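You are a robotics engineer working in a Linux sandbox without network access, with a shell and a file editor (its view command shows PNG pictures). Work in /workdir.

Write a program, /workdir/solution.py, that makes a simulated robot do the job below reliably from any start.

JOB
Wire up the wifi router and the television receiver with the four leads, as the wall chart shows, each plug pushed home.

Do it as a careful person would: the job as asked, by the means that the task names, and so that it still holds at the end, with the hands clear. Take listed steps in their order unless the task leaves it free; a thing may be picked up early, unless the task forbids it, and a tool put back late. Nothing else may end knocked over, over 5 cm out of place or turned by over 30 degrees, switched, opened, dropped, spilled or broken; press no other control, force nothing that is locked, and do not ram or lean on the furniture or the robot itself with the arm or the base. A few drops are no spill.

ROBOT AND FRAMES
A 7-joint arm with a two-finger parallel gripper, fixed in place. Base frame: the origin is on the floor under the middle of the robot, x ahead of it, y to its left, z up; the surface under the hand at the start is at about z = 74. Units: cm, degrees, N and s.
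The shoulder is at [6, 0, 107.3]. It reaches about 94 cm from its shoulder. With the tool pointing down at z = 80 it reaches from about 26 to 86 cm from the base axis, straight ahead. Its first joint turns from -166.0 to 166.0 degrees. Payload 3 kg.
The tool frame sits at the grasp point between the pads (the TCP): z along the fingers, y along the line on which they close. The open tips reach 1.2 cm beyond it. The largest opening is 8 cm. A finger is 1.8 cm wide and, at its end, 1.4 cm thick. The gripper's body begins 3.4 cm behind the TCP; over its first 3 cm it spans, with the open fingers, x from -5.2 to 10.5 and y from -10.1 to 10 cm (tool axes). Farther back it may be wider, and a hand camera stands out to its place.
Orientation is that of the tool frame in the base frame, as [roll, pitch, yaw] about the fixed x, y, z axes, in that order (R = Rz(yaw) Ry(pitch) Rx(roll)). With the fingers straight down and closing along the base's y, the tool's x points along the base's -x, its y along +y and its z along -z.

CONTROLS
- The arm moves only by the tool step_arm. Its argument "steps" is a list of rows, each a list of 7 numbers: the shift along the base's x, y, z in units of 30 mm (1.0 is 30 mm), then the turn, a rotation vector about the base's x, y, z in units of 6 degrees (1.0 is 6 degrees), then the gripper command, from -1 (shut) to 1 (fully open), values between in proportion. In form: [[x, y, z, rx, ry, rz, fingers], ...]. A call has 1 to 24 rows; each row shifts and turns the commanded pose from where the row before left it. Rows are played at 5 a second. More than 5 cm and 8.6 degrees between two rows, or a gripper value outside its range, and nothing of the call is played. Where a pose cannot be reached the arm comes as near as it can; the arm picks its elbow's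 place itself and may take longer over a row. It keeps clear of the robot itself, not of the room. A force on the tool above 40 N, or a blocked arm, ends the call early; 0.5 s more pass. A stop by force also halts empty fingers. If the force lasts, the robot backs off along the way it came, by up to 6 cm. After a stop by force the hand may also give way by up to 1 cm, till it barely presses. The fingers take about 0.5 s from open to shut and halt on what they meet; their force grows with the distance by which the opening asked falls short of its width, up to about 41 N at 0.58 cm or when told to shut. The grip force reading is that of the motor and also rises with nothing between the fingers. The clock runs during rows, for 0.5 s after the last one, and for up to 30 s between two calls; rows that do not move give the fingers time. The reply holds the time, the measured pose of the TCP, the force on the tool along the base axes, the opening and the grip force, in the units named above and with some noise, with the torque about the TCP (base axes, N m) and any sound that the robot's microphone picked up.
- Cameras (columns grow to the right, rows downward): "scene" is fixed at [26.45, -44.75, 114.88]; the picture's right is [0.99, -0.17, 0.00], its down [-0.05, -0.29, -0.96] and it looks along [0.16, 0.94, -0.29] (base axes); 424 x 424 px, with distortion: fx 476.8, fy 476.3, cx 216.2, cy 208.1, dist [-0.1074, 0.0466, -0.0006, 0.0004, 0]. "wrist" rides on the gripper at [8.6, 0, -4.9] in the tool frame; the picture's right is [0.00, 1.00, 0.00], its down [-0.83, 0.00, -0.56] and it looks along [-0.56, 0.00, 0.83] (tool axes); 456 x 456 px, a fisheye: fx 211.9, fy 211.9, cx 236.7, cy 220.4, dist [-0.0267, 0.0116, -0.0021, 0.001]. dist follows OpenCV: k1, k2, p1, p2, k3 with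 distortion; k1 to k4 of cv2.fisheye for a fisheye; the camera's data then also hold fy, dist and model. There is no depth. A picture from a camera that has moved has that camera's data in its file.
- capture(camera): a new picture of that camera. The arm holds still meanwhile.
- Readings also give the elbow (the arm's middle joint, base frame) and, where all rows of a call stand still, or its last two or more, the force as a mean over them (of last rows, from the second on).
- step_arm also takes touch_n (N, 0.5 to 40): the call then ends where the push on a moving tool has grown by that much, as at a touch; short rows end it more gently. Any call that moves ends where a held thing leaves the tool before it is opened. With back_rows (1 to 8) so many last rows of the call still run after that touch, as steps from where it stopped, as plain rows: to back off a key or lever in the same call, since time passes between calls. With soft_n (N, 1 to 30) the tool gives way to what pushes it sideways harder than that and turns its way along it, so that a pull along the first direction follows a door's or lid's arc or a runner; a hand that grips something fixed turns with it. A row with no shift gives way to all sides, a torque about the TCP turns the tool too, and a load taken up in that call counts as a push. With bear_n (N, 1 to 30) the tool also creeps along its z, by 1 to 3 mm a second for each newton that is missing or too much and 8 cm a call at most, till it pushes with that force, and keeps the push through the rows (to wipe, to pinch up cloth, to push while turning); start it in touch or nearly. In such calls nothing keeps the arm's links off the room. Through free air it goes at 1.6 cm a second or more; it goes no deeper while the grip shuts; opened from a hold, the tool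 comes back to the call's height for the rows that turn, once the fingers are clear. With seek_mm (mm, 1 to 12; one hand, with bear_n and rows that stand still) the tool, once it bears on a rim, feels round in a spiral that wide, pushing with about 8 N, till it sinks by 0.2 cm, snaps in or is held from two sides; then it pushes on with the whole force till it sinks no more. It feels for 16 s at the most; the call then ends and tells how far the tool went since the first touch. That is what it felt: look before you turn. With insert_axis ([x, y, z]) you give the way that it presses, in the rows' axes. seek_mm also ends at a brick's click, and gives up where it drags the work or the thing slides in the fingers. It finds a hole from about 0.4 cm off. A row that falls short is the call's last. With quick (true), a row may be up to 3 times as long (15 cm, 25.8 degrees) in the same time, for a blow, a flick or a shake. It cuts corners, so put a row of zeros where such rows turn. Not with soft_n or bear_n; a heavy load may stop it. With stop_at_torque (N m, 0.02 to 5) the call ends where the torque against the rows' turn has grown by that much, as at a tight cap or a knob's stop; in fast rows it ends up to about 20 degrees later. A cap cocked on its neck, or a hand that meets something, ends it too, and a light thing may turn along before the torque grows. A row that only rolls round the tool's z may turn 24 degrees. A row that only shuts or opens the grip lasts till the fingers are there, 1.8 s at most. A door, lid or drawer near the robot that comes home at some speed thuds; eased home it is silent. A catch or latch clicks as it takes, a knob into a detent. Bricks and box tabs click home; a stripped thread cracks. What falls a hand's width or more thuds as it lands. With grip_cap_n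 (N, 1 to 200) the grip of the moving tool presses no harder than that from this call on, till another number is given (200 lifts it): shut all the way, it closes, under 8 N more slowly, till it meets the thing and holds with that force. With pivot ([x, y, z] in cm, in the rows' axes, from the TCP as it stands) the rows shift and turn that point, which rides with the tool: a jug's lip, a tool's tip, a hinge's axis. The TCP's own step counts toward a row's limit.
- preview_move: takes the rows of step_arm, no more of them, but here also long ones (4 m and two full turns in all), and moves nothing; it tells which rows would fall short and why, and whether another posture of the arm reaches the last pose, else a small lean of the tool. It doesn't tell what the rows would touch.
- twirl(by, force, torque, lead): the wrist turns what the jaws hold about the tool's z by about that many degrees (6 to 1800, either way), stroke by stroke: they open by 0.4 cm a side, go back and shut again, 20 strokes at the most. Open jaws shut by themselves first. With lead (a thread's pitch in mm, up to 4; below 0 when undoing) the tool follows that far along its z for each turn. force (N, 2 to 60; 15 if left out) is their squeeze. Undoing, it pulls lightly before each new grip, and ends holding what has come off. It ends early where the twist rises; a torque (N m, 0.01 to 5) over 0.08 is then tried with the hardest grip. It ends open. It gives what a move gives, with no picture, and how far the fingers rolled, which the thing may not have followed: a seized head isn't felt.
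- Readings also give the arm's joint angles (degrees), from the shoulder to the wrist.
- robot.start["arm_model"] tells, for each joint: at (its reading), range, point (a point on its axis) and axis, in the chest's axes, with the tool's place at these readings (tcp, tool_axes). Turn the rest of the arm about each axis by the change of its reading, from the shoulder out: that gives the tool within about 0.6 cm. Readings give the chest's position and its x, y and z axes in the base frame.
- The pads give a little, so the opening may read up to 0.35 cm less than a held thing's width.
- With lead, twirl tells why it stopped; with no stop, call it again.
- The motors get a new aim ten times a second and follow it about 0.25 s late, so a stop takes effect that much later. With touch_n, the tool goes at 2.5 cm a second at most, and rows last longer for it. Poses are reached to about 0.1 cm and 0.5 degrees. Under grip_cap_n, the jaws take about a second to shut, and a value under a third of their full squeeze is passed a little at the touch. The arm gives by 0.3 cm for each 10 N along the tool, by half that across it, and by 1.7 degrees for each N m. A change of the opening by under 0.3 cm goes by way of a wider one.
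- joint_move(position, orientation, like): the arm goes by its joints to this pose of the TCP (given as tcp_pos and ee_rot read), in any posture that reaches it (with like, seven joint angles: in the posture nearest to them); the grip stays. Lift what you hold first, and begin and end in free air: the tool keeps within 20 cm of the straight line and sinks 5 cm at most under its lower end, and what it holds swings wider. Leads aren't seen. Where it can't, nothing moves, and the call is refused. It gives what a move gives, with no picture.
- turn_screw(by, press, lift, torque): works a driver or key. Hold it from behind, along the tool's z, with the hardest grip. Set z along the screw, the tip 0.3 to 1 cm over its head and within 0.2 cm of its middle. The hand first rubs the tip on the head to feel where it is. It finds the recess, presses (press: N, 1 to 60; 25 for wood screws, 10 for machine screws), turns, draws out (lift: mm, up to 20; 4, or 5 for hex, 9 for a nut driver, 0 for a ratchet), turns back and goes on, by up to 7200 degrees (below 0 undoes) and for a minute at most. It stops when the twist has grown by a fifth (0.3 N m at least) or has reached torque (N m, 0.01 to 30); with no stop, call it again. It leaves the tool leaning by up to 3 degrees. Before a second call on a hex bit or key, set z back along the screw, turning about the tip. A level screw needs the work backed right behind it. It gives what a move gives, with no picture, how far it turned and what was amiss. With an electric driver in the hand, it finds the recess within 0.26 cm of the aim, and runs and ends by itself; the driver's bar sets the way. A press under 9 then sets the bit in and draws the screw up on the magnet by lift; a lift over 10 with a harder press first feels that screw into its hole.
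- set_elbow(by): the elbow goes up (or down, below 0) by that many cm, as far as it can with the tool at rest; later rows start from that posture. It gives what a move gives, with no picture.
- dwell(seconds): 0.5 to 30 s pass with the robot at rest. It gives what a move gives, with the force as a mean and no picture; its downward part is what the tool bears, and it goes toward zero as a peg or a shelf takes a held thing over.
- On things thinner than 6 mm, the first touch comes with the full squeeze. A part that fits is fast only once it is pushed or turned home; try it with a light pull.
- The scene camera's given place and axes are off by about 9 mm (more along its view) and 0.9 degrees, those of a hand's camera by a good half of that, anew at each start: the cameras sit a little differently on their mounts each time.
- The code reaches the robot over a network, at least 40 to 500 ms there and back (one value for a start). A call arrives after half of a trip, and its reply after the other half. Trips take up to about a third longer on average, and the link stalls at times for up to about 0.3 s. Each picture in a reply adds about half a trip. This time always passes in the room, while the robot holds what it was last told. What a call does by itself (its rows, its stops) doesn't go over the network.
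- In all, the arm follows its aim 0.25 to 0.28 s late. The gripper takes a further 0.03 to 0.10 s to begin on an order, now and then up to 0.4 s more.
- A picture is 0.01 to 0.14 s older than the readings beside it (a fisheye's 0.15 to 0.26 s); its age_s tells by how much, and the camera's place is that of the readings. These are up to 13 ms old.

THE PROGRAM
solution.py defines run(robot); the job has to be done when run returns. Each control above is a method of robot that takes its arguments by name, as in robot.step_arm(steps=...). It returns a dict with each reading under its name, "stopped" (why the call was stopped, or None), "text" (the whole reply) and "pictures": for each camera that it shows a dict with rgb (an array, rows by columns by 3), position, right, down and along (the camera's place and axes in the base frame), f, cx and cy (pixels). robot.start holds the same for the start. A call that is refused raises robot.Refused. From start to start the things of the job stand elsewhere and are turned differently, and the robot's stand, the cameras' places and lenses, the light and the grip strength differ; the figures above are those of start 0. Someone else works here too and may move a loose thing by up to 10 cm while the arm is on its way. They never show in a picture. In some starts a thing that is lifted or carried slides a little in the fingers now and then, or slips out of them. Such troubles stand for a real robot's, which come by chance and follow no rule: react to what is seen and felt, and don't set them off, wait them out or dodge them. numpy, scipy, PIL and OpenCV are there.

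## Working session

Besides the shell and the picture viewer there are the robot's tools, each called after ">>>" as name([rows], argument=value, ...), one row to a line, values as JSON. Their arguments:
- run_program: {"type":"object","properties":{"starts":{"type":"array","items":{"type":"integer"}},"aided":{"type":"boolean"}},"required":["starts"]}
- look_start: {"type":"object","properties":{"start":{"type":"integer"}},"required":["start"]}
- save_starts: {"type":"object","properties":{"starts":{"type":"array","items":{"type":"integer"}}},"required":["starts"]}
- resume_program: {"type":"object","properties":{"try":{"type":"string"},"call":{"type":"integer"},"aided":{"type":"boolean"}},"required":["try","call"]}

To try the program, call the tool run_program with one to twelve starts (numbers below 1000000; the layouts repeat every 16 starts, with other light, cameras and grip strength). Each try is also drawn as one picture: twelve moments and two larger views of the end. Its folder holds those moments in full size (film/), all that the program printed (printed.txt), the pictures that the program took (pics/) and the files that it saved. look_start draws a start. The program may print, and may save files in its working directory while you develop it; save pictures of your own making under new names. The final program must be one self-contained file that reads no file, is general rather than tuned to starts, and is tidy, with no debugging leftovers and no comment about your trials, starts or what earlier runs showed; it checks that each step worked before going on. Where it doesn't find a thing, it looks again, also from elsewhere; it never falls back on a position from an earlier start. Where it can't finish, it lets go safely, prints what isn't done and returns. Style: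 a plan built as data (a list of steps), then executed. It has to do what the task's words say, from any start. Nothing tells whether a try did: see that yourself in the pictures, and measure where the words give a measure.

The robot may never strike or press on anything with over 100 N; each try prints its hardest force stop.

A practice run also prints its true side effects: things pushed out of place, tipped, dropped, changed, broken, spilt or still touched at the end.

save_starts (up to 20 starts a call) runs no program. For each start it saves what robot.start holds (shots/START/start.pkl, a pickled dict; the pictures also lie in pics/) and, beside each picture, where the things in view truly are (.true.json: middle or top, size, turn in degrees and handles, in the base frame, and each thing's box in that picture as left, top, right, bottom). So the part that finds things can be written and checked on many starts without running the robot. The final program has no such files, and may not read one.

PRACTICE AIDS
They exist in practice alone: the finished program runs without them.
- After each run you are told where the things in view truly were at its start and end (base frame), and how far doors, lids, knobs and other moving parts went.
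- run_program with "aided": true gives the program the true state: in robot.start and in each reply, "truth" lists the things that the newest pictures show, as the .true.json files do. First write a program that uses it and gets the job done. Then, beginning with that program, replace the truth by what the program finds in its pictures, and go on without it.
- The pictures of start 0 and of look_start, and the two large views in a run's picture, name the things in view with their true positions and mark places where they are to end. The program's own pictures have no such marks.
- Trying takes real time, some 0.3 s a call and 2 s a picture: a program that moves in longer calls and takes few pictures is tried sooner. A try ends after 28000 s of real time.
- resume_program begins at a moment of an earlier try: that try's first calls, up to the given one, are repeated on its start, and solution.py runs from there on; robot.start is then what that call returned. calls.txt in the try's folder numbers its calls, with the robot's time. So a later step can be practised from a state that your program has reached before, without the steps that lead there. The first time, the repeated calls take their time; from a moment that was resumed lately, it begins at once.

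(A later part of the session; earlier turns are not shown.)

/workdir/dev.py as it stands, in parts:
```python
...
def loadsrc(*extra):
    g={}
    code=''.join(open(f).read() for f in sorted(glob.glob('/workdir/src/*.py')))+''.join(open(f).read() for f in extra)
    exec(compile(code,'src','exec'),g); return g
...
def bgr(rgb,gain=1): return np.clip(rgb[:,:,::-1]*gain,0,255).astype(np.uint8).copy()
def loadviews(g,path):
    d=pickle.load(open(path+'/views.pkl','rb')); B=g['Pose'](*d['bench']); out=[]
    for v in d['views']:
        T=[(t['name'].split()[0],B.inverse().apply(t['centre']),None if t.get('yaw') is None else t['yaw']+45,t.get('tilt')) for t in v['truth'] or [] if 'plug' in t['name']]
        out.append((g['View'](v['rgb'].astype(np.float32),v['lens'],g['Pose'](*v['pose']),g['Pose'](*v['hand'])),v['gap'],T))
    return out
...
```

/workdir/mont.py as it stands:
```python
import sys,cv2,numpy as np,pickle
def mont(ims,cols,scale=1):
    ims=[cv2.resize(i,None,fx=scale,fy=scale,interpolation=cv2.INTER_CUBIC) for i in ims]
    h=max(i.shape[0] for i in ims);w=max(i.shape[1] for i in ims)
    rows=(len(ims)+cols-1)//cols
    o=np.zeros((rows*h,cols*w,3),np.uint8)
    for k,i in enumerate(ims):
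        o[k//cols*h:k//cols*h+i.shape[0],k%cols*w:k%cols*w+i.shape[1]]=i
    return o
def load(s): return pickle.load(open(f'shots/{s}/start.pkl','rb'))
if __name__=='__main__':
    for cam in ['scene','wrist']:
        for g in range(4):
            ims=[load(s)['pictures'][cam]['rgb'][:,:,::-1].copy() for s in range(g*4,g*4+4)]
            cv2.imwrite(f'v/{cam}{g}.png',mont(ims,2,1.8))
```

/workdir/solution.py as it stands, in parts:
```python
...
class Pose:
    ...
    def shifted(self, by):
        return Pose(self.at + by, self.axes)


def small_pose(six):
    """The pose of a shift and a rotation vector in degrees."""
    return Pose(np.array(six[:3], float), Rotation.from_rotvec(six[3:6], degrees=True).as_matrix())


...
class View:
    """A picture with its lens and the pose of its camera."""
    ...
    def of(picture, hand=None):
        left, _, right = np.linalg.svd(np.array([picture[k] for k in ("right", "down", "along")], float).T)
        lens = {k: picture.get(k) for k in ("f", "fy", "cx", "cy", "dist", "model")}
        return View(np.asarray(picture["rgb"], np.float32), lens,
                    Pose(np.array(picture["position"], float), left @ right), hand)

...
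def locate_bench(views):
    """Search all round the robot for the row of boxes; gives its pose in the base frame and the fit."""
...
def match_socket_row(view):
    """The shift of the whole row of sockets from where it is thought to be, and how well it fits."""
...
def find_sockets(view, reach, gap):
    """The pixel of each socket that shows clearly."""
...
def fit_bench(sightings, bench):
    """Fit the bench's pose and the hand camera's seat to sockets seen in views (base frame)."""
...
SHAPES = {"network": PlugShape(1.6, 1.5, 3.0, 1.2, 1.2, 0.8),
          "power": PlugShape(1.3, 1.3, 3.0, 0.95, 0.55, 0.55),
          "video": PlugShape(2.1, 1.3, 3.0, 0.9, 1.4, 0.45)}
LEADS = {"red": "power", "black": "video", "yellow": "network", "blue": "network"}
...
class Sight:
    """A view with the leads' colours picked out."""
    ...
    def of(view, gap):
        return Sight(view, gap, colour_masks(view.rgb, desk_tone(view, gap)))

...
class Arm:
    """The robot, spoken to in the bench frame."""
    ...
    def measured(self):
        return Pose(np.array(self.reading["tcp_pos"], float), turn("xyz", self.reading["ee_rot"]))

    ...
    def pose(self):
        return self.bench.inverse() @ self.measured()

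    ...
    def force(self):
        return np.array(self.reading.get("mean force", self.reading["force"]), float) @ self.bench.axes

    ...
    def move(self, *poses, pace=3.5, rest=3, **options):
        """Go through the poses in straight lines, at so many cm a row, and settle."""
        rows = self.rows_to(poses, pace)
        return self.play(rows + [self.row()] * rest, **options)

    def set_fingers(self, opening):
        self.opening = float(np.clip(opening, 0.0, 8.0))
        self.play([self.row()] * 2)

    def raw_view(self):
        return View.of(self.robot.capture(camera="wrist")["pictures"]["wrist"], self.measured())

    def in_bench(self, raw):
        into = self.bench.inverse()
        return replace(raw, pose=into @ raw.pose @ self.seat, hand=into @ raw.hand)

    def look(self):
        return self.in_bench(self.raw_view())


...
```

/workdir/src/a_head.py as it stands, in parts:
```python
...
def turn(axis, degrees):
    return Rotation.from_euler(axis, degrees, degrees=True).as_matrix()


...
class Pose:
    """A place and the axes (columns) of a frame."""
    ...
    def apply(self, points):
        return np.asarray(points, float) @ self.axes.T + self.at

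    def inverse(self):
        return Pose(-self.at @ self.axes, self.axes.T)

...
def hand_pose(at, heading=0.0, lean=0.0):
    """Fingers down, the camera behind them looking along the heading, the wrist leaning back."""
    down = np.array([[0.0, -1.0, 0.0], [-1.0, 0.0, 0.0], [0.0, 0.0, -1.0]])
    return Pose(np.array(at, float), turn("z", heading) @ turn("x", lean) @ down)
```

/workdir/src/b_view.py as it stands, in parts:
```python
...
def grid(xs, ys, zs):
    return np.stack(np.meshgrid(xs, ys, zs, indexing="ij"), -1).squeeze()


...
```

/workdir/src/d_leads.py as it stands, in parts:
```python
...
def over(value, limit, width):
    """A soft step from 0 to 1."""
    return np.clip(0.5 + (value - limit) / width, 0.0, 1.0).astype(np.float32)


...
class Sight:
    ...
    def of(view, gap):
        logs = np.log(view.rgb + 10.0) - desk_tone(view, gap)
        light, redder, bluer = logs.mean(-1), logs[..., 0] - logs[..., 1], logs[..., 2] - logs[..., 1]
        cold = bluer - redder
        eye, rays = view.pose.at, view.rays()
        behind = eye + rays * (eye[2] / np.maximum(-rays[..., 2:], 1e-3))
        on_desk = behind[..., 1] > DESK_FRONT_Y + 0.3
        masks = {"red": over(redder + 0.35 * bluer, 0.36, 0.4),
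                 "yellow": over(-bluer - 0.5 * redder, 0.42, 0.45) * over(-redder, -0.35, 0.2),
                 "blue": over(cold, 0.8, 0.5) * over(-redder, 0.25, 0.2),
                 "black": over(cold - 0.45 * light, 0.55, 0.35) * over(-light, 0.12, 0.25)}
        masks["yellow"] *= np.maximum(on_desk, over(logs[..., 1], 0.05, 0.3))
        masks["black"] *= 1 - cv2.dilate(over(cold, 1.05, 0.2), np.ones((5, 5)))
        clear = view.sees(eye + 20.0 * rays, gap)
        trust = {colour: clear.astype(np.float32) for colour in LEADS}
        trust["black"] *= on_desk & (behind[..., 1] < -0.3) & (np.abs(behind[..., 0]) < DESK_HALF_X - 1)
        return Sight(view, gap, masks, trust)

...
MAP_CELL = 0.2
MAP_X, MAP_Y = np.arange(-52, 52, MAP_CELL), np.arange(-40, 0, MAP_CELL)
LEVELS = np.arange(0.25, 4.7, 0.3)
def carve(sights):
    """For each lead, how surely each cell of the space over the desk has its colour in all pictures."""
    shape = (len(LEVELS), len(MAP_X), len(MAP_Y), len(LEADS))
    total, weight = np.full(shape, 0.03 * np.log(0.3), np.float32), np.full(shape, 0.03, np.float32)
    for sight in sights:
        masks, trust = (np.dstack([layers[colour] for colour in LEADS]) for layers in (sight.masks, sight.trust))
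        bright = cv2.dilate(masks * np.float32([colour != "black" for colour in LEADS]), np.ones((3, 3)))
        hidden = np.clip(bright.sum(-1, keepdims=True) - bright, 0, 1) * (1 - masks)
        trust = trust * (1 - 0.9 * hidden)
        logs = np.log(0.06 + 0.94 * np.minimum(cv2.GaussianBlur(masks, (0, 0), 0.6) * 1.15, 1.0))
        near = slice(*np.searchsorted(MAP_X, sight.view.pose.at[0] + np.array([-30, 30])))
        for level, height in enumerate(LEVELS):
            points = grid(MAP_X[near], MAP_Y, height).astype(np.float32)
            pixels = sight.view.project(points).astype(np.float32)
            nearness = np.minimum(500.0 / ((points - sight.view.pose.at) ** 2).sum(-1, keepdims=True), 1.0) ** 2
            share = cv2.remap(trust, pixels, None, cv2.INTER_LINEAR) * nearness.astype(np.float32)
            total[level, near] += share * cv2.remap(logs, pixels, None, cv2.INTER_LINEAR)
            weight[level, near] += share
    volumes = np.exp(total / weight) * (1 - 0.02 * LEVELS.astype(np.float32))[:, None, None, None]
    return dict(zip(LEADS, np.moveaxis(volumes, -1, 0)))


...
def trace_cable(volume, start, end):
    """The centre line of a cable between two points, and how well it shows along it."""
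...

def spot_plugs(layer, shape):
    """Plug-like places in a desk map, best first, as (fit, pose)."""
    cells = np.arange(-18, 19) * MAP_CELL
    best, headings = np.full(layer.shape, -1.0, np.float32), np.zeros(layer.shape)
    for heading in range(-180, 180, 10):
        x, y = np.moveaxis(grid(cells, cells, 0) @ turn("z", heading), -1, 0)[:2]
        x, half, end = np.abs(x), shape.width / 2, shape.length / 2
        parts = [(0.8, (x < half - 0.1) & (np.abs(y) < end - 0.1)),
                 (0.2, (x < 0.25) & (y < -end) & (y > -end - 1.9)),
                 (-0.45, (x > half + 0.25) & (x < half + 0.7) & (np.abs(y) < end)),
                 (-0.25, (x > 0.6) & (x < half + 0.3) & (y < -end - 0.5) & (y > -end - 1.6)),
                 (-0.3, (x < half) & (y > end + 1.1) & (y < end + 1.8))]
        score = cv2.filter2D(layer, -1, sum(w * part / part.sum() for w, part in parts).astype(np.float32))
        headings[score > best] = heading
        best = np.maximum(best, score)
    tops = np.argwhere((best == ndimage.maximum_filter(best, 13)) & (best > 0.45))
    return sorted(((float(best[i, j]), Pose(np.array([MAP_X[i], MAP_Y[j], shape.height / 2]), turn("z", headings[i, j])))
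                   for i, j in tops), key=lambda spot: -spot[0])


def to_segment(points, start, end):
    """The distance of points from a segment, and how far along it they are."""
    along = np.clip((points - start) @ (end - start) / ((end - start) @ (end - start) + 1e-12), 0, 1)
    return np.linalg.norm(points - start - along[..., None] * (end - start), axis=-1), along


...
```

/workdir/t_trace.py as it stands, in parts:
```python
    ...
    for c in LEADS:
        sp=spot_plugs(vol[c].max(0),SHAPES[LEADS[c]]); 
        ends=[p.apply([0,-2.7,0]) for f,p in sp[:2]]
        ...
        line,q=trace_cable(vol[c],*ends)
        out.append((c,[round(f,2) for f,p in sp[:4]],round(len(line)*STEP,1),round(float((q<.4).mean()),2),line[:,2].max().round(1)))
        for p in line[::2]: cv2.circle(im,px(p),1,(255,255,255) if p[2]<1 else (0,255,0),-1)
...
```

```bash
cd /workdir && python - <<'EOF'
from dev import *
g=loadsrc(); globals().update(g)
import collections
R=collections.defaultdict(list)
for path in sorted(glob.glob('runs/00[78]_*')):
    L=pickle.load(open(path+'/rec.pkl','rb')); d=pickle.load(open(path+'/views.pkl','rb')); B=Pose(*d['bench'])
    if path.endswith('8_start7'): print([ (j['range']) for j in L[0][2]['arm_model']['joints']] if 'joints' in L[0][2]['arm_model'] else L[0][2]['arm_model']); L=L[:18]
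    print(path[5:],B.inverse().apply([0,0,0]).round(0)[:2],end=' ')
    for n,k,r in L:
        if n=='step_arm':
            p=B.inverse()@Pose(np.array(r['tcp_pos']),turn('xyz',r['ee_rot'])); a=np.round(Rotation.from_matrix(p.axes@hand_pose((0,0,0)).axes.T).as_euler('ZXY',degrees=True)/5)*5
            if '008' in path: R[(*(np.round(p.at/2)*2).astype(int).tolist(),int(a[0]),int(a[1]))].append(r['joint angles'])
            elif r['joint angles'][5]<12: print(p.at.round(),a,r['joint angles'])
print()
for k,v in R.items():
    v=np.array(v)
    if len(v)>3: print(k,len(v),'j3',v[:,2].min(),v[:,2].max(),'j4',v[:,3].min(),v[:,3].max(),'j5',v[:,4].min(),v[:,4].max(),'j6',v[:,5].min(),v[:,5].max())
EOF
```

```text
007_start0 [  4. -64.] [ -1. -13.  16.] [-0. 15. -0.] [51.3, 2.3, 3.9, 151.4, -15.1, 11.9, 25.8]
[ 0. -7.  9.] [-0. 10.  0.] [48.9, 20.7, 3.3, 137.9, -15.6, 9.8, 22.0]
[ 14. -12.  12.] [35. 25. -0.] [-33.5, 25.5, 60.3, 150.8, -21.3, 2.2, -37.1]
[ 13. -11.   7.] [-20.  10.  -0.] [40.9, 19.0, -2.4, 145.0, -14.6, 6.7, 28.2]
[ 12. -12.   3.] [-25.  10.  -0.] [44.9, 24.9, -6.0, 143.4, -14.8, 2.5, 33.0]
[ 13. -12.   2.] [-25.  10.  -0.] [45.5, 28.5, -6.7, 142.3, -14.9, 0.1, 33.3]
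[ 13. -12.   2.] [-25.  10.  -0.] [45.5, 28.5, -6.7, 142.3, -14.9, 0.1, 33.3]
[10. -3.  4.] [-0. 10.  0.] [33.3, 30.9, 8.0, 128.8, -15.6, 11.1, 10.0]
[ 24. -15.   7.] [-60.  10.   0.] [31.9, 17.6, -7.4, 145.7, -24.3, 10.1, 63.6]
[ 24. -15.   3.] [-60.  10.   0.] [33.7, 24.1, -9.5, 143.8, -26.5, 5.0, 64.5]
[ 24. -15.   1.] [-60.  10.   0.] [35.4, 27.8, -11.2, 142.8, -26.9, 2.2, 65.7]
[ 23. -15.   1.] [-60.  10.   0.] [35.5, 27.8, -11.3, 142.8, -26.9, 2.1, 65.7]
[  3. -16.   7.] [10. 10.  0.] [20.7, 17.2, 22.2, 150.3, -45.2, 5.8, 31.1]
[  3. -16.   4.] [10. 10. -0.] [31.3, 23.2, 9.9, 147.1, -56.2, 1.2, 39.0]
[  3. -16.   2.] [10. 10. -0.] [39.0, 27.2, 1.6, 144.5, -61.3, -2.4, 44.5]
[  3. -16.   2.] [10. 10. -0.] [39.0, 27.2, 1.6, 144.5, -61.3, -2.4, 44.5]
[  8. -15.   1.] [-60.  10.  -0.] [43.2, 26.1, -1.7, 142.0, -49.8, 10.0, 105.3]
[  8. -15.   1.] [-60.  10.  -0.] [43.2, 26.1, -1.7, 142.0, -49.8, 10.0, 105.3]
007_start3 [  9. -59.] [  1. -15.  16.] [ 0. 15. -0.] [55.6, -6.1, 5.5, 161.5, -19.6, 10.7, 34.7]
[-0. -7.  9.] [ 0. 10.  0.] [61.5, 17.3, -2.5, 144.3, -17.2, 7.1, 31.0]
[ 14. -12.  12.] [35. 25. -0.] [-34.9, 20.3, 61.7, 159.1, -41.6, -4.3, -15.2]
[26. -7.  9.] [-0. 10.  0.] [-3.7, 20.0, 27.5, 143.9, -31.8, 8.4, 7.6]
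[ 13. -10.   7.] [10. 10. -0.] [24.5, 16.8, 15.2, 150.5, -26.1, 4.1, 9.8]
[ 13. -10.   4.] [10. 10. -0.] [33.3, 23.0, 5.5, 148.5, -30.8, -1.2, 13.6]
[ 13. -10.   2.] [10. 10. -0.] [37.6, 26.8, 1.2, 147.1, -31.3, -4.1, 14.7]
[ 13. -10.   2.] [10. 10. -0.] [37.6, 26.8, 1.2, 147.1, -31.3, -4.1, 14.7]
[10. -3.  4.] [-0. 10. -0.] [38.0, 26.2, 7.0, 137.9, -25.8, 6.9, 24.4]
[10. -2.  4.] [-0. 10. -0.] [37.4, 27.4, 7.7, 135.6, -25.2, 8.2, 23.7]
[10. -1.  4.] [-0. 10. -0.] [37.2, 28.2, 8.3, 133.4, -24.5, 10.4, 23.2]
[10. -1.  4.] [-0. 10. -0.] [37.1, 28.2, 8.3, 133.4, -24.6, 10.5, 23.2]
[24. -7.  7.] [-20.  10.   0.] [22.1, 19.7, 7.5, 143.6, -21.7, 7.9, 25.0]
[24. -7.  3.] [-25.  10.   0.] [28.9, 25.4, 0.5, 142.2, -24.2, 3.1, 31.9]
[24. -7.  2.] [-25.  10.   0.] [31.0, 28.8, -1.7, 141.1, -24.7, 0.6, 32.8]
[24. -7.  2.] [-25.  10.   0.] [31.0, 28.8, -1.7, 141.0, -24.7, 0.6, 32.8]
[21. -3.  4.] [-0. 10.  0.] [18.5, 27.4, 13.4, 137.0, -25.4, 7.7, 9.9]
[21. -2.  4.] [-0. 10.  0.] [18.7, 28.6, 13.9, 134.4, -24.8, 9.3, 9.7]
[21. -1.  4.] [ 0. 10. -0.] [19.1, 29.3, 14.0, 132.4, -24.6, 11.4, 9.5]
[21. -1.  4.] [ 0. 10. -0.] [19.1, 29.3, 14.0, 132.4, -24.6, 11.4, 9.5]
[  6. -15.   7.] [10. 10.  0.] [29.7, 13.7, 16.1, 155.5, -48.8, 2.6, 38.8]
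[  6. -15.   3.] [ 5. 10.  0.] [45.7, 21.4, -2.2, 149.5, -71.3, -2.6, 62.9]
[  6. -15.   1.] [ 5. 10.  0.] [57.2, 26.8, -13.9, 144.9, -83.3, -7.6, 76.9]
[  6. -15.   1.] [ 5. 10.  0.] [57.2, 26.8, -13.9, 144.9, -83.3, -7.6, 76.9]
[  8. -16.   3.] [-60.  10.  -0.] [48.7, 18.0, -0.7, 151.6, -55.9, 10.5, 118.7]
[  8. -16.   2.] [-60.  10.  -0.] [60.1, 22.2, -11.7, 150.6, -54.0, 5.7, 118.7]
[  8. -16.   2.] [-60.  10.  -0.] [60.1, 22.2, -11.7, 150.6, -54.0, 5.7, 118.7]
[ -4. -13.   7.] [-10.  10.  -0.] [54.3, 16.1, 7.9, 147.7, -43.4, 10.2, 69.2]
[ -4. -13.   4.] [-5. 10.  0.] [59.6, 22.8, 0.9, 144.9, -52.8, 5.0, 74.3]
[ -4. -13.   2.] [-5. 10.  0.] [63.3, 26.3, -3.3, 143.0, -56.3, 2.6, 78.1]
[ -4. -13.   2.] [-5. 10.  0.] [63.4, 26.3, -3.4, 143.0, -56.4, 2.4, 78.2]
[31. -5.  5.] [-0. 10. -0.] [-1.4, 28.0, 21.6, 135.1, -29.4, 10.8, 0.7]
[31. -4.  4.] [-0. 10. -0.] [0.8, 30.3, 19.9, 133.0, -30.2, 10.5, 1.8]
[31. -3.  4.] [-0. 10. -0.] [1.3, 31.5, 20.1, 130.8, -29.8, 11.7, 1.7]
008_start1 [ -6. -69.] 008_start10 [ -1. -69.] 008_start11 [ -1. -64.] 008_start12 [  4. -74.] 008_start13 [  9. -64.] 008_start14 [ 14. -64.] 008_start15 [  4. -64.] 008_start2 [  4. -69.] 008_start6 [ 14. -64.] {'at': [9.74, -40.94, -8.42, 157.27, -6.14, 63.52, 6.11], 'range': [[-164.0, 164.0], [-99.0, 99.0], [-164.0, 164.0], [6.0, 174.0], [-164.0, 164.0], [-33.0, 179.0], [-209.0, 119.0]], 'point': [[6.0, 0.0, 0.0], [6.0, 0.0, 0.0], [-14.41, -3.5, 23.87], [-8.13, -3.65, 29.22], [29.78, -0.48, 19.42], [29.78, -0.48, 19.42], [38.52, 0.46, 8.72]], 'axis': [[0.0, 0.0, 1.0], [-0.1692, 0.9856, 0.0], [-0.6458, -0.1109, 0.7554], [-0.0583, 0.9937, 0.096], [0.8898, 0.0953, -0.4463], [-0.1064, 0.9943, 0.0002], [-0.0005, 0.0002, -1.0]], 'slides': [False, False, False, False, False, False, False], 'tcp': [38.52, 0.46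, -1.28], 'tool_axes': [[-1.0, 0.0001, 0.0005], [0.0001, 1.0, 0.0002], [-0.0005, 0.0002, -1.0]]}
008_start7 [ -6. -59.] 008_start8 [ -1. -64.] 008_start9 [ -1. -74.] 
(-14, -12, 12, 35, 0) 12 j3 -26.6 49.5 j4 111.6 148.4 j5 -41.2 14.4 j6 25.4 47.7
(-26, -8, 8, 0, 10) 8 j3 -3.4 17.3 j4 95.8 135.9 j5 -34.2 -7.4 j6 13.0 34.7
(-14, -12, 12, -35, 25) 12 j3 -60.3 20.1 j4 121.0 150.5 j5 -62.9 23.1 j6 11.5 34.8
(0, -8, 8, 0, 10) 7 j3 0.9 33.3 j4 115.1 148.4 j5 -46.0 -10.9 j6 5.5 26.4
(14, -12, 12, 35, 25) 12 j3 35.2 70.1 j4 127.4 153.3 j5 -45.9 55.5 j6 -3.8 18.1
(26, -6, 8, 0, 10) 5 j3 -2.7 28.2 j4 114.9 133.0 j5 -26.2 20.8 j6 14.1 21.6
(14, -12, 12, -35, 0) 12 j3 -18.9 37.4 j4 118.0 146.1 j5 -28.3 8.8 j6 26.5 40.5
(14, -12, 18, 0, 40) 6 j3 16.2 89.1 j4 146.5 161.9 j5 -125.0 37.2 j6 -26.7 46.5
(-14, -12, 16, 0, 40) 8 j3 -44.2 83.1 j4 130.4 143.5 j5 -115.6 59.5 j6 -28.4 70.7
(-12, -20, 16, 0, -10) 5 j3 -60.2 89.9 j4 119.2 135.5 j5 -70.4 32.1 j6 48.8 85.1
(36, -20, 16, 0, -10) 4 j3 -69.2 -55.3 j4 110.3 126.5 j5 20.5 34.0 j6 49.7 58.8
(-26, -6, 8, 0, 10) 4 j3 -29.0 34.5 j4 98.4 121.7 j5 -49.0 24.3 j6 20.2 38.5
(0, -6, 8, 0, 10) 5 j3 -13.0 13.7 j4 117.3 138.2 j5 -33.4 20.3 j6 9.4 19.1
(26, -8, 8, 0, 10) 7 j3 10.1 36.9 j4 106.5 136.4 j5 -40.2 -5.6 j6 11.1 30.3
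(-36, -20, 16, 0, -10) 8 j3 -62.7 85.3 j4 84.0 116.2 j5 -70.4 46.3 j6 54.2 87.4
(-12, -18, 16, 0, -10) 6 j3 -84.1 89.6 j4 123.1 142.5 j5 -70.5 40.4 j6 44.6 85.3
(0, -4, 18, 0, 0) 4 j3 -51.4 83.2 j4 113.3 126.1 j5 -67.5 33.0 j6 42.4 70.7
(12, -18, 16, 0, -10) 8 j3 -88.7 93.6 j4 126.4 144.3 j5 -71.5 34.1 j6 48.4 89.3
(36, -18, 16, 0, -10) 7 j3 -60.3 93.5 j4 107.2 134.7 j5 -75.3 26.6 j6 53.6 93.6
(14, -12, 16, 0, 40) 6 j3 -60.3 85.8 j4 133.6 157.3 j5 -124.3 127.5 j6 -27.8 46.3
(-24, -6, 18, 0, 0) 5 j3 -63.8 84.1 j4 86.6 112.1 j5 -76.9 47.2 j6 47.7 85.1
(0, -6, 16, 0, 0) 4 j3 -69.0 89.2 j4 101.3 125.0 j5 -78.7 43.5 j6 49.1 84.2
(24, -4, 18, 0, 0) 4 j3 -51.9 91.4 j4 110.0 120.3 j5 -80.3 34.8 j6 52.1 86.1
```

```bash
cd /workdir && cat > t_kin.py <<'EOF'
from dev import *
from mont import load
g=loadsrc(); globals().update(g)
M=load(0)['arm_model']
def fk(q):
    P=Pose(np.array(M['tcp'],float),np.array(M['tool_axes']).T)
    for i in range(6,-1,-1):
        R=Rotation.from_rotvec(np.array(M['axis'][i])*(q[i]-M['at'][i]),degrees=True).as_matrix(); p=np.array(M['point'][i])
        P=Pose(R@(P.at-p)+p,R@P.axes)
    return P
for z in (1.5,7,16):
  for lean in (-15,0,10):
    out=[]
    for r in (26,30,34,38,42,46,50,55,60,70,80):
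        T=hand_pose((6+r,0,74+z-107.3),-90,lean)
        def f(v):
            P=fk([0,v[0],0,v[1],0,v[2],0]); return np.r_[P.at-T.at,30*(P.axes[:,2]-T.axes[:,2])]
        s=least_squares(f,[20,130,20]); out.append(f'{r}:{s.x[2]:.0f}/{s.x[1]:.0f}'+('!' if s.cost>.5 else ''))
    print(z,lean,*out)
EOF
python t_kin.py
```

```text
1.5 -15 26:14/168 30:18/161 34:23/154 38:26/147 42:30/140 46:35/132 50:39/124 55:44/113 60:50/101 70:66/67 80:80/27!
1.5 0 26:-11/175 30:-6/169 34:-1/163 38:3/156 42:8/149 46:12/142 50:16/135 55:21/125 60:27/114 70:40/87 80:69/27
1.5 10 26:-31/178 30:-24/173 34:-19/167 38:-14/161 42:-9/154 46:-4/147 50:0/140 55:6/131 60:11/120 70:24/96 80:42/60
7 -15 26:27/171 30:29/164 34:32/157 38:35/149 42:38/142 46:41/134 50:45/126 55:50/115 60:55/102 70:70/70 80:85/27!
7 0 26:4/180 30:7/173 34:10/166 38:13/159 42:16/152 46:19/145 50:23/137 55:27/127 60:32/116 70:44/90 80:67/41
7 10 26:-15/184 30:-11/178 34:-7/171 38:-4/164 42:-0/157 46:3/150 50:7/143 55:12/133 60:17/123 70:28/99 80:45/64
16 -15 26:49/170 30:48/163 34:48/156 38:49/149 42:51/142 46:53/134 50:56/125 55:60/114 60:64/102 70:78/69 80:92/27!
16 0 26:34/181 30:31/174 34:30/167 38:30/160 42:31/152 46:33/145 50:35/137 55:38/127 60:42/116 70:53/90 80:74/42
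16 10 26:22/187 30:17/180 34:16/173 38:16/166 42:17/159 46:18/152 50:20/144 55:23/134 60:27/124 70:37/100 80:51/66
```

```bash
cd /workdir && python - <<'EOF'
s=open('src/d_leads.py').read()
s=s.replace('''        masks["black"] *= 1 - cv2.dilate(over(cold, 1.05, 0.2), np.ones((5, 5)))
''','''        masks["black"] *= 1 - cv2.dilate(over(cold, 1.05, 0.2), np.ones((5, 5)))
        dark_line = cv2.morphologyEx(np.minimum(light, 0.15), cv2.MORPH_BLACKHAT, np.ones((9, 9)))
        coloured = cv2.dilate(np.maximum(masks["red"], masks["blue"]), np.ones((5, 5)))
        masks["black"] = np.maximum(masks["black"], over(dark_line, 0.5, 0.3) * np.clip(1 - 2 * coloured, 0, 1))
''').replace('0.03 * np.log(0.3)','0.03 * np.log(0.2)')
a=s.index('def spot_plugs'); b=s.index('def to_segment')
s=s[:a]+'''def spot_plugs(volume, shape):
    """Plug-like places in a lead's volume, best first, as (fit, pose)."""
    thick = np.minimum(volume[:-3], volume[3:])
    solid, anything = thick.max(0), volume.max(0)
    cells = np.arange(-18, 19) * MAP_CELL
    best, headings = np.full(solid.shape, -1.0, np.float32), np.zeros(solid.shape)
    for heading in range(-180, 180, 10):
        x, y = np.moveaxis(grid(cells, cells, 0) @ turn("z", heading), -1, 0)[:2]
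        x, half, end = np.abs(x), shape.width / 2, shape.length / 2
        body = [(0.8, (x < half - 0.1) & (np.abs(y) < end - 0.1)),
                (-0.45, (x > half + 0.3) & (x < half + 0.8) & (np.abs(y) < end)),
                (-0.25, (x > 0.6) & (x < half + 0.4) & (y < -end - 0.6) & (y > -end - 1.8)),
                (-0.3, (x < half) & (y > end + 1.1) & (y < end + 1.8))]
        tail = [(0.25, (x < 0.25) & (y < -end - 0.5) & (y > -end - 2.1))]
        score = sum(cv2.filter2D(layer, -1, sum(w * part / part.sum() for w, part in parts).astype(np.float32))
                    for layer, parts in ((solid, body), (anything, tail)))
        headings[score > best] = heading
        best = np.maximum(best, score)
    spots = []
    for i, j in np.argwhere((best == ndimage.maximum_filter(best, 13)) & (best > 0.45)):
        column = volume[:, max(i - 1, 0):i + 2, max(j - 1, 0):j + 2].mean((1, 2)) ** 4
        height = max(LEVELS @ column / column.sum() - 0.4, shape.height / 2)
        spots.append((float(best[i, j]), Pose(np.array([MAP_X[i], MAP_Y[j], height]), turn("z", headings[i, j]))))
    return sorted(spots, key=lambda spot: -spot[0])


'''+s[b:]
open('src/d_leads.py','w').write(s)
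s=open('t_trace.py').read()
s=s.replace("spot_plugs(vol[c].max(0),","spot_plugs(vol[c],").replace("line[:,2].max().round(1)))","[round(float(p.at[2]),1) for f,p in sp[:2]]))").replace("(c,[round","(c[:3],[round")
open('t_trace.py','w').write(s)
EOF
python t_trace.py 1 2 6 9 8 10 11 12 13 14 15 >/tmp/o; cat /tmp/o; python t_trace.py 2 8 6 11 >/dev/null
```

```text
1 [('red', [0.84, 0.8], 27.6, 0.0, [0.7, 0.7]), ('bla', [0.83, 0.79], 27.2, 0.0, [0.8, 0.7]), ('yel', [0.86, 0.83, 0.48], 47.6, 0.0, [0.8, 0.8]), ('blu', [0.85, 0.76, 0.64, 0.64], 46.4, 0.1, [0.8, 0.8])] 0.7 1.2 1.9
2 [('red', [0.82, 0.81, 0.48, 0.46], 27.6, 0.0, [0.7, 0.7]), ('bla', [0.84, 0.76], 28.4, 0.0, [0.8, 0.7]), ('yel', [0.87, 0.85], 47.2, 0.0, [0.8, 0.8]), ('blu', [0.85, 0.83, 0.59, 0.57], 48.4, 0.0, [0.8, 0.8])] 0.6 1.1 1.9
6 [('red', [0.83, 0.8], 27.6, 0.0, [0.7, 0.7]), ('bla', [0.82, 0.75], 27.6, 0.05, [0.7, 0.7]), ('yel', [0.86, 0.85, 0.56, 0.51], 47.6, 0.0, [0.8, 0.9]), ('blu', [0.81, 0.79, 0.63, 0.58], 48.4, 0.0, [0.8, 0.8])] 0.6 1.1 1.6
9 [('red', [0.84, 0.81, 0.53, 0.52], 28.4, 0.0, [0.7, 0.7]), ('bla', [0.85, 0.83], 28.0, 0.0, [0.7, 0.7]), ('yel', [0.86, 0.84], 48.4, 0.0, [0.8, 0.9]), ('blu', [0.85, 0.84, 0.62, 0.59], 47.6, 0.0, [0.8, 0.8])] 0.5 0.9 1.4
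8 [('red', [0.81, 0.78], 27.2, 0.0, [0.7, 0.7]), ('bla', [0.79, 0.73], 28.0, 0.01, [0.7, 0.7]), ('yel', [0.85, 0.81, 0.47], 47.6, 0.0, [0.8, 0.9]), ('blu', [0.84, 0.81, 0.58, 0.57], 47.2, 0.0, [0.8, 0.8])] 0.4 0.7 1.4
10 [('red', [0.82, 0.82], 27.6, 0.0, [0.7, 0.8]), ('bla', [0.83, 0.79], 28.0, 0.0, [0.8, 0.7]), ('yel', [0.85, 0.8], 46.8, 0.0, [0.8, 0.9]), ('blu', [0.79, 0.79, 0.6, 0.58], 48.0, 0.0, [0.8, 0.8])] 0.4 0.8 1.4
11 [('red', [0.86, 0.84], 27.6, 0.0, [0.7, 0.7]), ('bla', [0.77, 0.75], 27.6, 0.0, [0.7, 0.7]), ('yel', [0.8, 0.8], 47.2, 0.03, [0.8, 0.8]), ('blu', [0.82, 0.81, 0.63, 0.58], 47.6, 0.0, [0.8, 0.8])] 0.4 0.8 1.5
12 [('red', [0.88, 0.84], 28.0, 0.0, [0.7, 0.7]), ('bla', [0.82, 0.77], 28.0, 0.0, [0.7, 0.7]), ('yel', [0.88, 0.84, 0.5], 47.6, 0.0, [0.8, 0.8]), ('blu', [0.85, 0.78, 0.63, 0.58], 47.2, 0.0, [0.8, 0.8])] 0.4 1.0 1.9
13 [('red', [0.84, 0.84, 0.58, 0.54], 28.0, 0.0, [0.7, 0.7]), ('bla', [0.83, 0.82], 28.0, 0.0, [0.7, 0.8]), ('yel', [0.84, 0.84, 0.48], 47.6, 0.0, [0.8, 0.9]), ('blu', [0.83, 0.81, 0.63, 0.58], 47.6, 0.0, [0.8, 0.8])] 0.4 0.8 1.7
14 [('red', [0.84, 0.79, 0.5], 27.2, 0.0, [0.7, 0.7]), ('bla', [0.8, 0.78], 28.4, 0.0, [0.7, 0.7]), ('yel', [0.84, 0.81], 48.0, 0.0, [0.8, 0.9]), ('blu', [0.84, 0.73, 0.61, 0.58], 47.2, 0.01, [0.9, 0.8])] 0.5 0.8 1.5
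15 [('red', [0.83, 0.83], 27.6, 0.0, [0.7, 0.7]), ('bla', [0.8, 0.75], 27.6, 0.0, [0.7, 0.7]), ('yel', [0.85, 0.84, 0.57, 0.54], 50.0, 0.01, [0.8, 0.9]), ('blu', [0.83, 0.81, 0.67, 0.64], 48.0, 0.0, [0.8, 0.8])] 0.4 0.9 1.5
```

View /workdir/v/a.png

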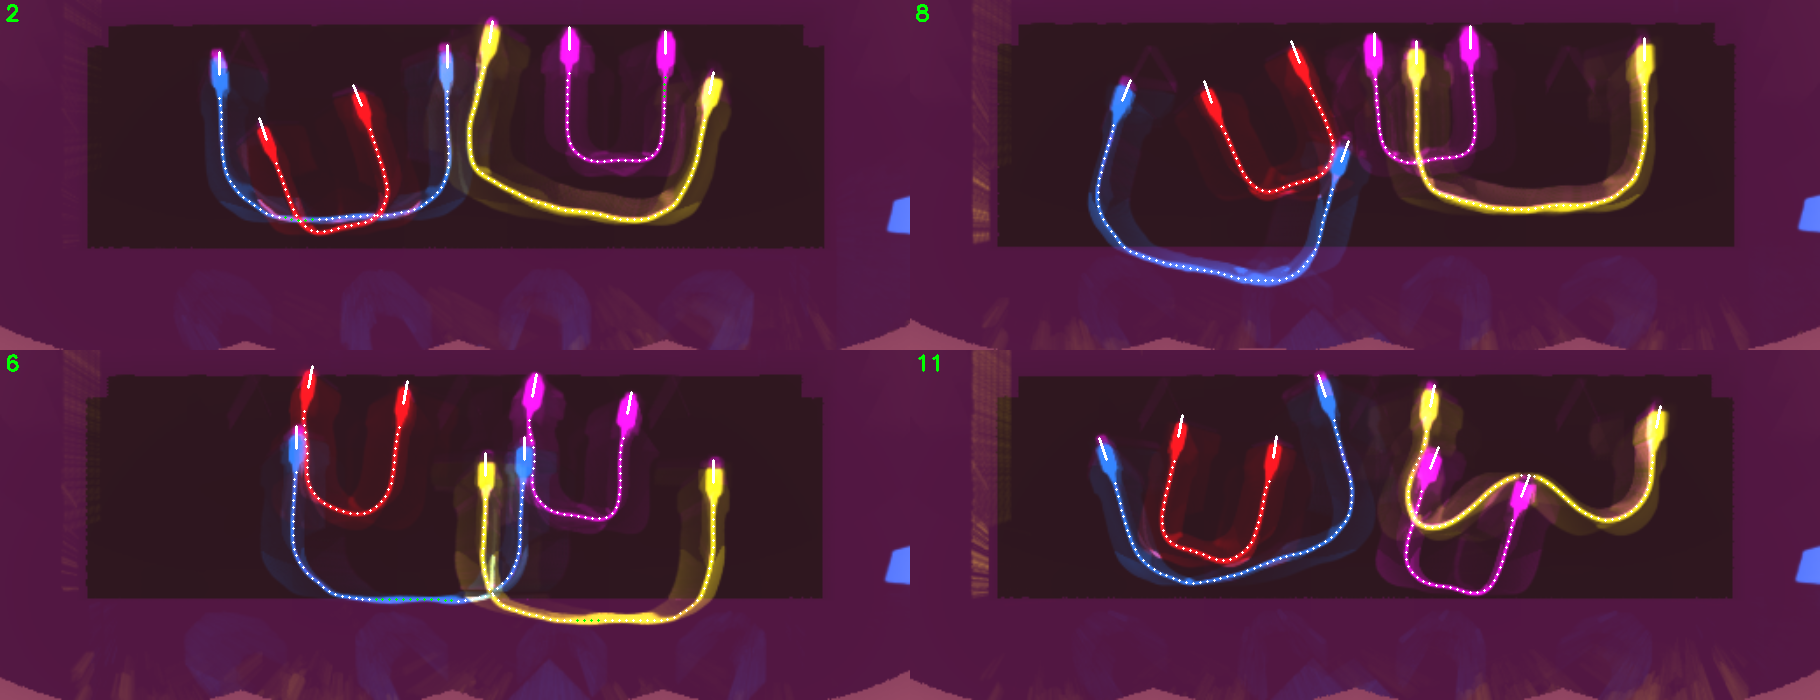

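```bash
cd /workdir && cat > x_cal.py <<'EOF'
CALIBRATION_POSES = [
    ((-14, -11, 12), 35, 0), ((-26, -7, 9), 0, 8), ((-14, -11, 12), -35, 12), ((0, -7, 9), 0, 5),
    ((14, -11, 12), 35, 8), ((26, -7, 9), 0, 8), ((14, -11, 12), -35, -5)]
def calibrate(arm):
    robot=arm.robot
    views=[View.of(robot.start['pictures']['scene']),View.of(robot.start['pictures']['wrist'],arm.measured())]
    arm.bench,fit=locate_bench(views); print('fit',fit,arm.bench.at)
    here=arm.pose
    arm.move(hand_pose((here.at[0],-18,max(here.at[2],24))),hand_pose((0,-14,16),0,10))
    raw=arm.raw_view(); shift,fit=match_socket_row(arm.in_bench(raw)); print('row',shift,fit)
    arm.bench=arm.bench@small_pose([*shift,0,0,0])
    sightings=[]
    for k,p in enumerate([None]+CALIBRATION_POSES):
        if p: arm.move(hand_pose(*p)); raw=arm.raw_view()
        found=find_sockets(arm.in_bench(raw),1.5 if k<3 else .7,arm.gap)
        if found: sightings.append((raw,found))
        arm.bench,arm.seat,err=fit_bench(sightings,arm.bench)
        print(len(found),arm.bench.at.round(3),np.degrees(np.arctan2(arm.bench.axes[1,0],arm.bench.axes[0,0])).round(2),arm.seat.at.round(3),Rotation.from_matrix(arm.seat.axes).as_rotvec(degrees=True).round(2),round(err,3))
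    return sightings
EOF
cat > x_run.py <<'EOF'
_LOG=open('dbg.txt','w')
def dbg(*a): print(*a,file=_LOG,flush=True)
def survey(arm):
    arm.opening=8; S=[]
    xs=list(enumerate((-36,-24,-12,0,12,24,36)))
    for k,x in (xs if arm.pose.at[0]<0 else xs[::-1]):
        arm.move(hand_pose((x,-5,17),0,0) if k%2 else hand_pose((x,-19,16),0,-10)); S.append(Sight.of(arm.look(),arm.gap))
    vol=carve(S); out={}
    for c in LEADS:
        sp=sorted([p for f,p in spot_plugs(vol[c],SHAPES[LEADS[c]])[:2]],key=lambda p:p.at[0])
        out[c]=trace_cable(vol[c],*[p.apply([0,-2.7,0]) for p in sp])[0]
    LINES.append(out); import pickle; pickle.dump(LINES,open('lines.pkl','wb'))
    return out
LINES=[]
def drag(arm,line,i,by,lift,spin=0):
    t=line[min(i+3,len(line)-1)]-line[max(i-3,0)]; h=np.degrees(np.arctan2(-t[0],t[1])); h=(h+90)%180-90
    at=line[i]*[1,1,0]; arm.opening=2.0
    arm.move(hand_pose(at+[0,0,12],h),hand_pose(at+[0,0,4],h))
    ok=arm.move(hand_pose(at+[0,0,1.3],h),pace=.5,touch_n=4); dbg('down',ok,arm.pose.at.round(2),h,arm.reading['joint angles'])
    arm.set_fingers(0); dbg('gap',arm.gap,arm.reading['gripper_force']); arm.look()
    ok=arm.move(hand_pose(at+[0,0,1.3+lift],h),hand_pose(at+[*by,1.3+lift],h+spin),hand_pose(at+[*by,1.5],h+spin),pace=1,touch_n=4); dbg('moved',ok,arm.gap,arm.force.round(1),arm.reading['joint angles']); arm.look()
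    arm.set_fingers(2.0); arm.move(arm.pose.shifted([0,0,12]))
    LINES.append((i,by,lift,spin))
def run(robot):
    arm=Arm(robot)
    import io,contextlib
    with contextlib.redirect_stdout(_LOG): calibrate(arm)
    for x in (14,-14):
        arm.move(hand_pose((x,-7,24),0,8)); arm.look()
    arm.opening=1.5
    for x,y,h,lean in [(0,-1.5,0,0),(0,-2.5,0,0),(0,-3.5,0,0),(0,-4.5,0,0),(0,-1.5,0,5),(0,-1.5,0,10),(0,-5,30,0),(0,-6.5,30,0),(-26,-1.5,0,5),(26,-1.5,0,5)]:
        arm.move(hand_pose((arm.pose.at[0],-7,9),0,5),hand_pose((x,-7,9),h,lean),hand_pose((x,y,6),h,lean),rest=0)
        ok=arm.move(hand_pose((x,y,2.9),h,lean),pace=.3,touch_n=3); dbg(x,y,h,lean,ok,arm.pose.at.round(2),arm.reading['stopped'],[l for l in arm.reading['text'].split('\n') if 'leant' in l])
    arm.move(arm.pose.shifted([0,-3,10]))
    L=survey(arm); drag(arm,L['blue'],len(L['blue'])//2,(-4,-3),.3)
    L=survey(arm); drag(arm,L['blue'],len(L['blue'])-12,(7,-3),.3)
    L=survey(arm); drag(arm,L['yellow'],len(L['yellow'])//2,(7,0),.3)
    L=survey(arm); drag(arm,L['yellow'],12,(-2,-9),4)
    L=survey(arm); drag(arm,L['blue'],len(L['blue'])//2,(12,0),.3)
    L=survey(arm)
EOF
cat src/*.py x_cal.py x_run.py shim.py > solution.py
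```

```text
(no output)
```

>>> run_program(starts=[9], aided=true)

```text
start 9: the program ran to its end; ended at 354 s after 165 calls; force stops 0; side effects: none; picture: runs/009_start9/film.png
truly, at the start (base frame, cm): yellow lead middle [48.2, 21.8, 74.3]; yellow plug middle [47.8, 39.6, 74.7], turned -46.0 degrees; yellow plug middle [66.0, 21.0, 74.7], turned -46.0 degrees; blue lead middle [25.2, 44.5, 74.3]; blue plug middle [21.3, 61.9, 74.7], turned -34.0 degrees; blue plug middle [42.7, 47.2, 74.7], turned -34.0 degrees; red lead middle [26.6, 49.3, 74.3]; red plug middle [27.9, 59.5, 74.6], turned -40.0 degrees; red plug middle [36.4, 52.4, 74.6], turned -40.0 degrees; black lead middle [50.7, 23.9, 74.3]; black plug middle [54.4, 33.4, 74.6], turned -54.0 degrees; black plug middle [60.9, 24.5, 74.6], turned -54.0 degrees
truly, at the end (base frame, cm): yellow lead middle [52.2, 17.7, 74.3]; yellow plug middle [47.9, 37.1, 74.7], turned -19.0 degrees; yellow plug middle [66.4, 20.9, 74.7], turned -20.0 degrees; blue lead middle [25.8, 40.9, 74.0]; blue plug middle [43.5, 39.2, 74.7], turned -42.0 degrees; red lead middle [26.6, 49.3, 74.3]; red plug middle [36.4, 52.4, 74.6], turned -40.0 degrees; black lead middle [50.1, 24.4, 74.3]; black plug middle [53.9, 33.3, 74.6], turned -61.0 degrees; black plug middle [60.8, 24.6, 74.6], turned -58.0 degrees; blue face cloth middle [77.2, -11.5, 75.5], its own corners [[71.2, -3.9, 74.3], [78.9, -5.9, 74.1], [86.4, -16.1, 74.3], [68.0, -16.6, 74.1]], 31% lying open; folded yellow t-shirt middle [61.8, -23.3, 75.0], turned -46.0 degrees; folded yellow t-shirt middle [61.9, -23.8, 77.0], turned -44.0 degrees
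```

```bash
cd /workdir && cat runs/009_start9/dbg.txt && python - <<'EOF'
import pickle,cv2,numpy as np
from mont import mont
L=pickle.load(open('runs/009_start9/lines.pkl','rb'))
COL=dict(red=(0,0,255),yellow=(0,200,200),blue=(255,120,0),black=(200,0,200))
ims=[]; k=7; px=lambda p:np.int32((p[:,:2]*[1,-1]+[48,2])*k)
for j in range(0,len(L)-2,2):
    im=np.full((40*k,96*k,3),255,np.uint8); cv2.rectangle(im,(int(3.5*k),2*k),(int(92.5*k),31*k),(180,180,180))
    for c in COL:
        cv2.polylines(im,[px(L[j][c])],False,COL[c],1); cv2.polylines(im,[px(L[j+2][c])],False,COL[c],3)
    cv2.putText(im,str(L[j+1]),(5,20),0,.6,(0,0,0)); ims.append(im)
cv2.imwrite('v/a.png',mont(ims,2))
EOF
```

```text
fit 0.8200558227259326 [51.41168825 52.11168825 74.        ]
row [1.20582271 1.5        0.1911537 ] 0.8571146
4 [53.166 52.01  74.157] -45.84 [ 0.    -0.07   0.072] [ 0.05 -0.22 -0.22] 0.039
6 [52.979 51.603 74.19 ] -45.25 [-0.132 -0.532 -0.298] [-0.27 -0.31 -0.44] 0.039
5 [52.922 51.806 74.146] -44.89 [-0.157 -0.478 -0.235] [-0.23  0.01 -0.74] 0.041
6 [52.892 51.855 74.236] -44.87 [-0.082 -0.429 -0.262] [-0.3  -0.06 -0.78] 0.072
3 [52.88  51.853 74.296] -44.89 [-0.077 -0.387 -0.303] [-0.29 -0.06 -0.75] 0.073
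6 [52.929 51.778 73.937] -44.98 [-0.146 -0.616 -0.033] [-0.28 -0.08 -0.69] 0.081
5 [52.929 51.776 73.937] -44.97 [-0.141 -0.618 -0.03 ] [-0.28 -0.1  -0.7 ] 0.069
6 [52.912 51.774 73.949] -44.98 [-0.128 -0.613 -0.039] [-0.27 -0.1  -0.7 ] 0.077
0 -1.5 0 0 False [-0.01 -1.68  4.29] stopped in row 8: the force on the tool changed by as much as was asked; the commanded pose now lies on the row's line, as far along as the tool got []
0 -2.5 0 0 False [ 0.04 -2.42  3.35] stopped in row 12: the force on the tool changed by as much as was asked; the commanded pose now lies on the row's line, as far along as the tool got []
0 -3.5 0 0 False [ 0.04 -3.47  3.32] stopped in row 11: the force on the tool changed by as much as was asked; the commanded pose now lies on the row's line, as far along as the tool got []
0 -4.5 0 0 False [-0.09 -4.47  3.36] stopped in row 11: the force on the tool changed by as much as was asked; the commanded pose now lies on the row's line, as far along as the tool got []
0 -1.5 0 5 False [ 0.08 -1.51  3.11] stopped in row 13: the force on the tool changed by as much as was asked; the commanded pose now lies on the row's line, as far along as the tool got []
0 -1.5 0 10 False [-0.09 -1.47  2.89] stopped in row 12: the force on the tool changed by as much as was asked; the commanded pose now lies on the row's line, as far along as the tool got []
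0 -5 30 0 False [-0.06 -4.85  4.43] stopped in row 8: the force on the tool changed by as much as was asked; the commanded pose now lies on the row's line, as far along as the tool got []
0 -6.5 30 0 True [ 0.17 -6.61  2.87] None []
-26 -1.5 0 5 True [-25.92  -1.57   2.91] None []
26 -1.5 0 5 True [26.04 -1.62  2.84] None []
down True [-13.22 -29.25   1.36] -73.56221919046816 [56.6, 25.1, 7.2, 145.7, -17.2, 9.8, 108.7]
gap 0.3 40.3
moved True 0.3 [ 0.1  0.3 -0.1] [73.2, 23.6, 0.4, 147.9, -0.1, 8.3, 102.3]
down True [ -5.21 -20.17   1.4 ] 0.0 [53.8, 29.9, 0.8, 133.9, -1.9, 16.4, 11.7]
gap 0.29 41.2
moved True 0.29 [-0.1  0.2  0.2] [45.7, 26.5, 0.9, 140.9, -2.4, 12.7, 4.2]
down True [ 18.07 -29.16   1.43] -85.33209345532377 [37.8, 24.6, -8.3, 146.5, 21.1, 9.7, 50.0]
gap 0.3 41.2
moved True 0.28 [-0.1 -0.1 -0.1] [30.2, 26.5, -9.6, 141.7, 19.6, 12.8, 43.0]
down False [ 10.16 -21.31   1.68] 18.524614814586357 [39.4, 28.2, -1.7, 136.8, 3.4, 14.8, -28.5]
gap 0.01 31.6
moved True 0.01 [-0.3  0.   0.1] [39.5, 21.8, -0.4, 153.3, 2.6, 4.7, -27.1]
down False [-12.3  -30.58   1.29] 89.98577028842413 [59.6, 23.9, 4.4, 148.6, -13.6, 7.8, -57.7]
gap 0.0 32.0
moved True 0.0 [-0.  -0.1  0.4] [42.5, 21.7, 4.1, 153.2, -17.0, 5.4, -71.5]
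```

View /workdir/v/a.png

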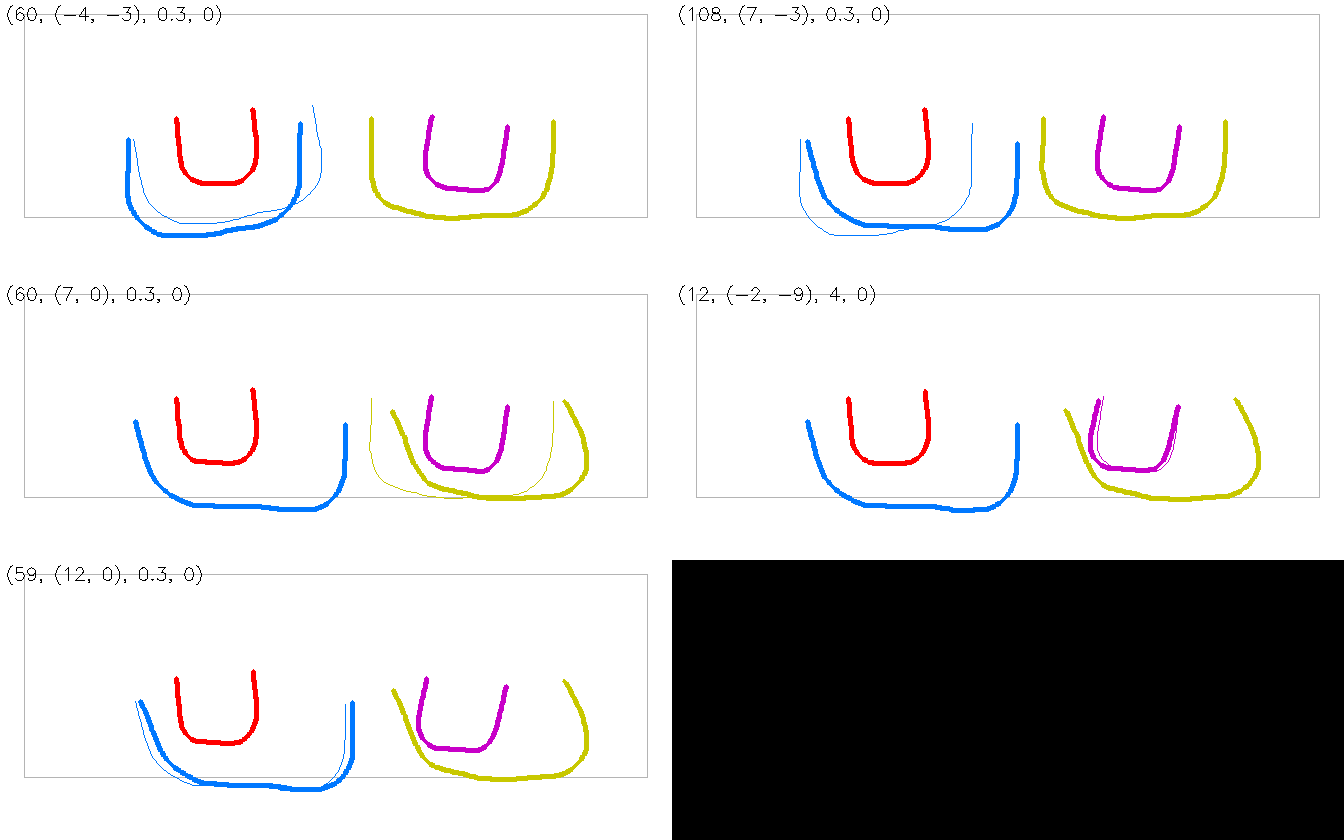

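```bash
cd /workdir && python - <<'EOF'
from dev import *
g=loadsrc(); globals().update(g)
V=loadviews(g,'runs/007_start3'); ims=[]
H=[(v,gap,T) for v,gap,T in V if gap<2.3]
for k in (0,1,6,7,12,13,21,22):
    v=H[k][0]; ims.append(bgr(v.rgb,1.3)[::-1,::-1][95:275,130:310].copy())
C=[(v,gap,T) for v,gap,T in V if 3<gap<5]
for k in (4,5,8,9):
    v=C[k][0]; ims.append(bgr(v.rgb,1.3)[::-1,::-1][200:380,130:310].copy())
cv2.imwrite('v/a.png',mont(ims,4,2.4))
EOF
```

```text
(no output)
```

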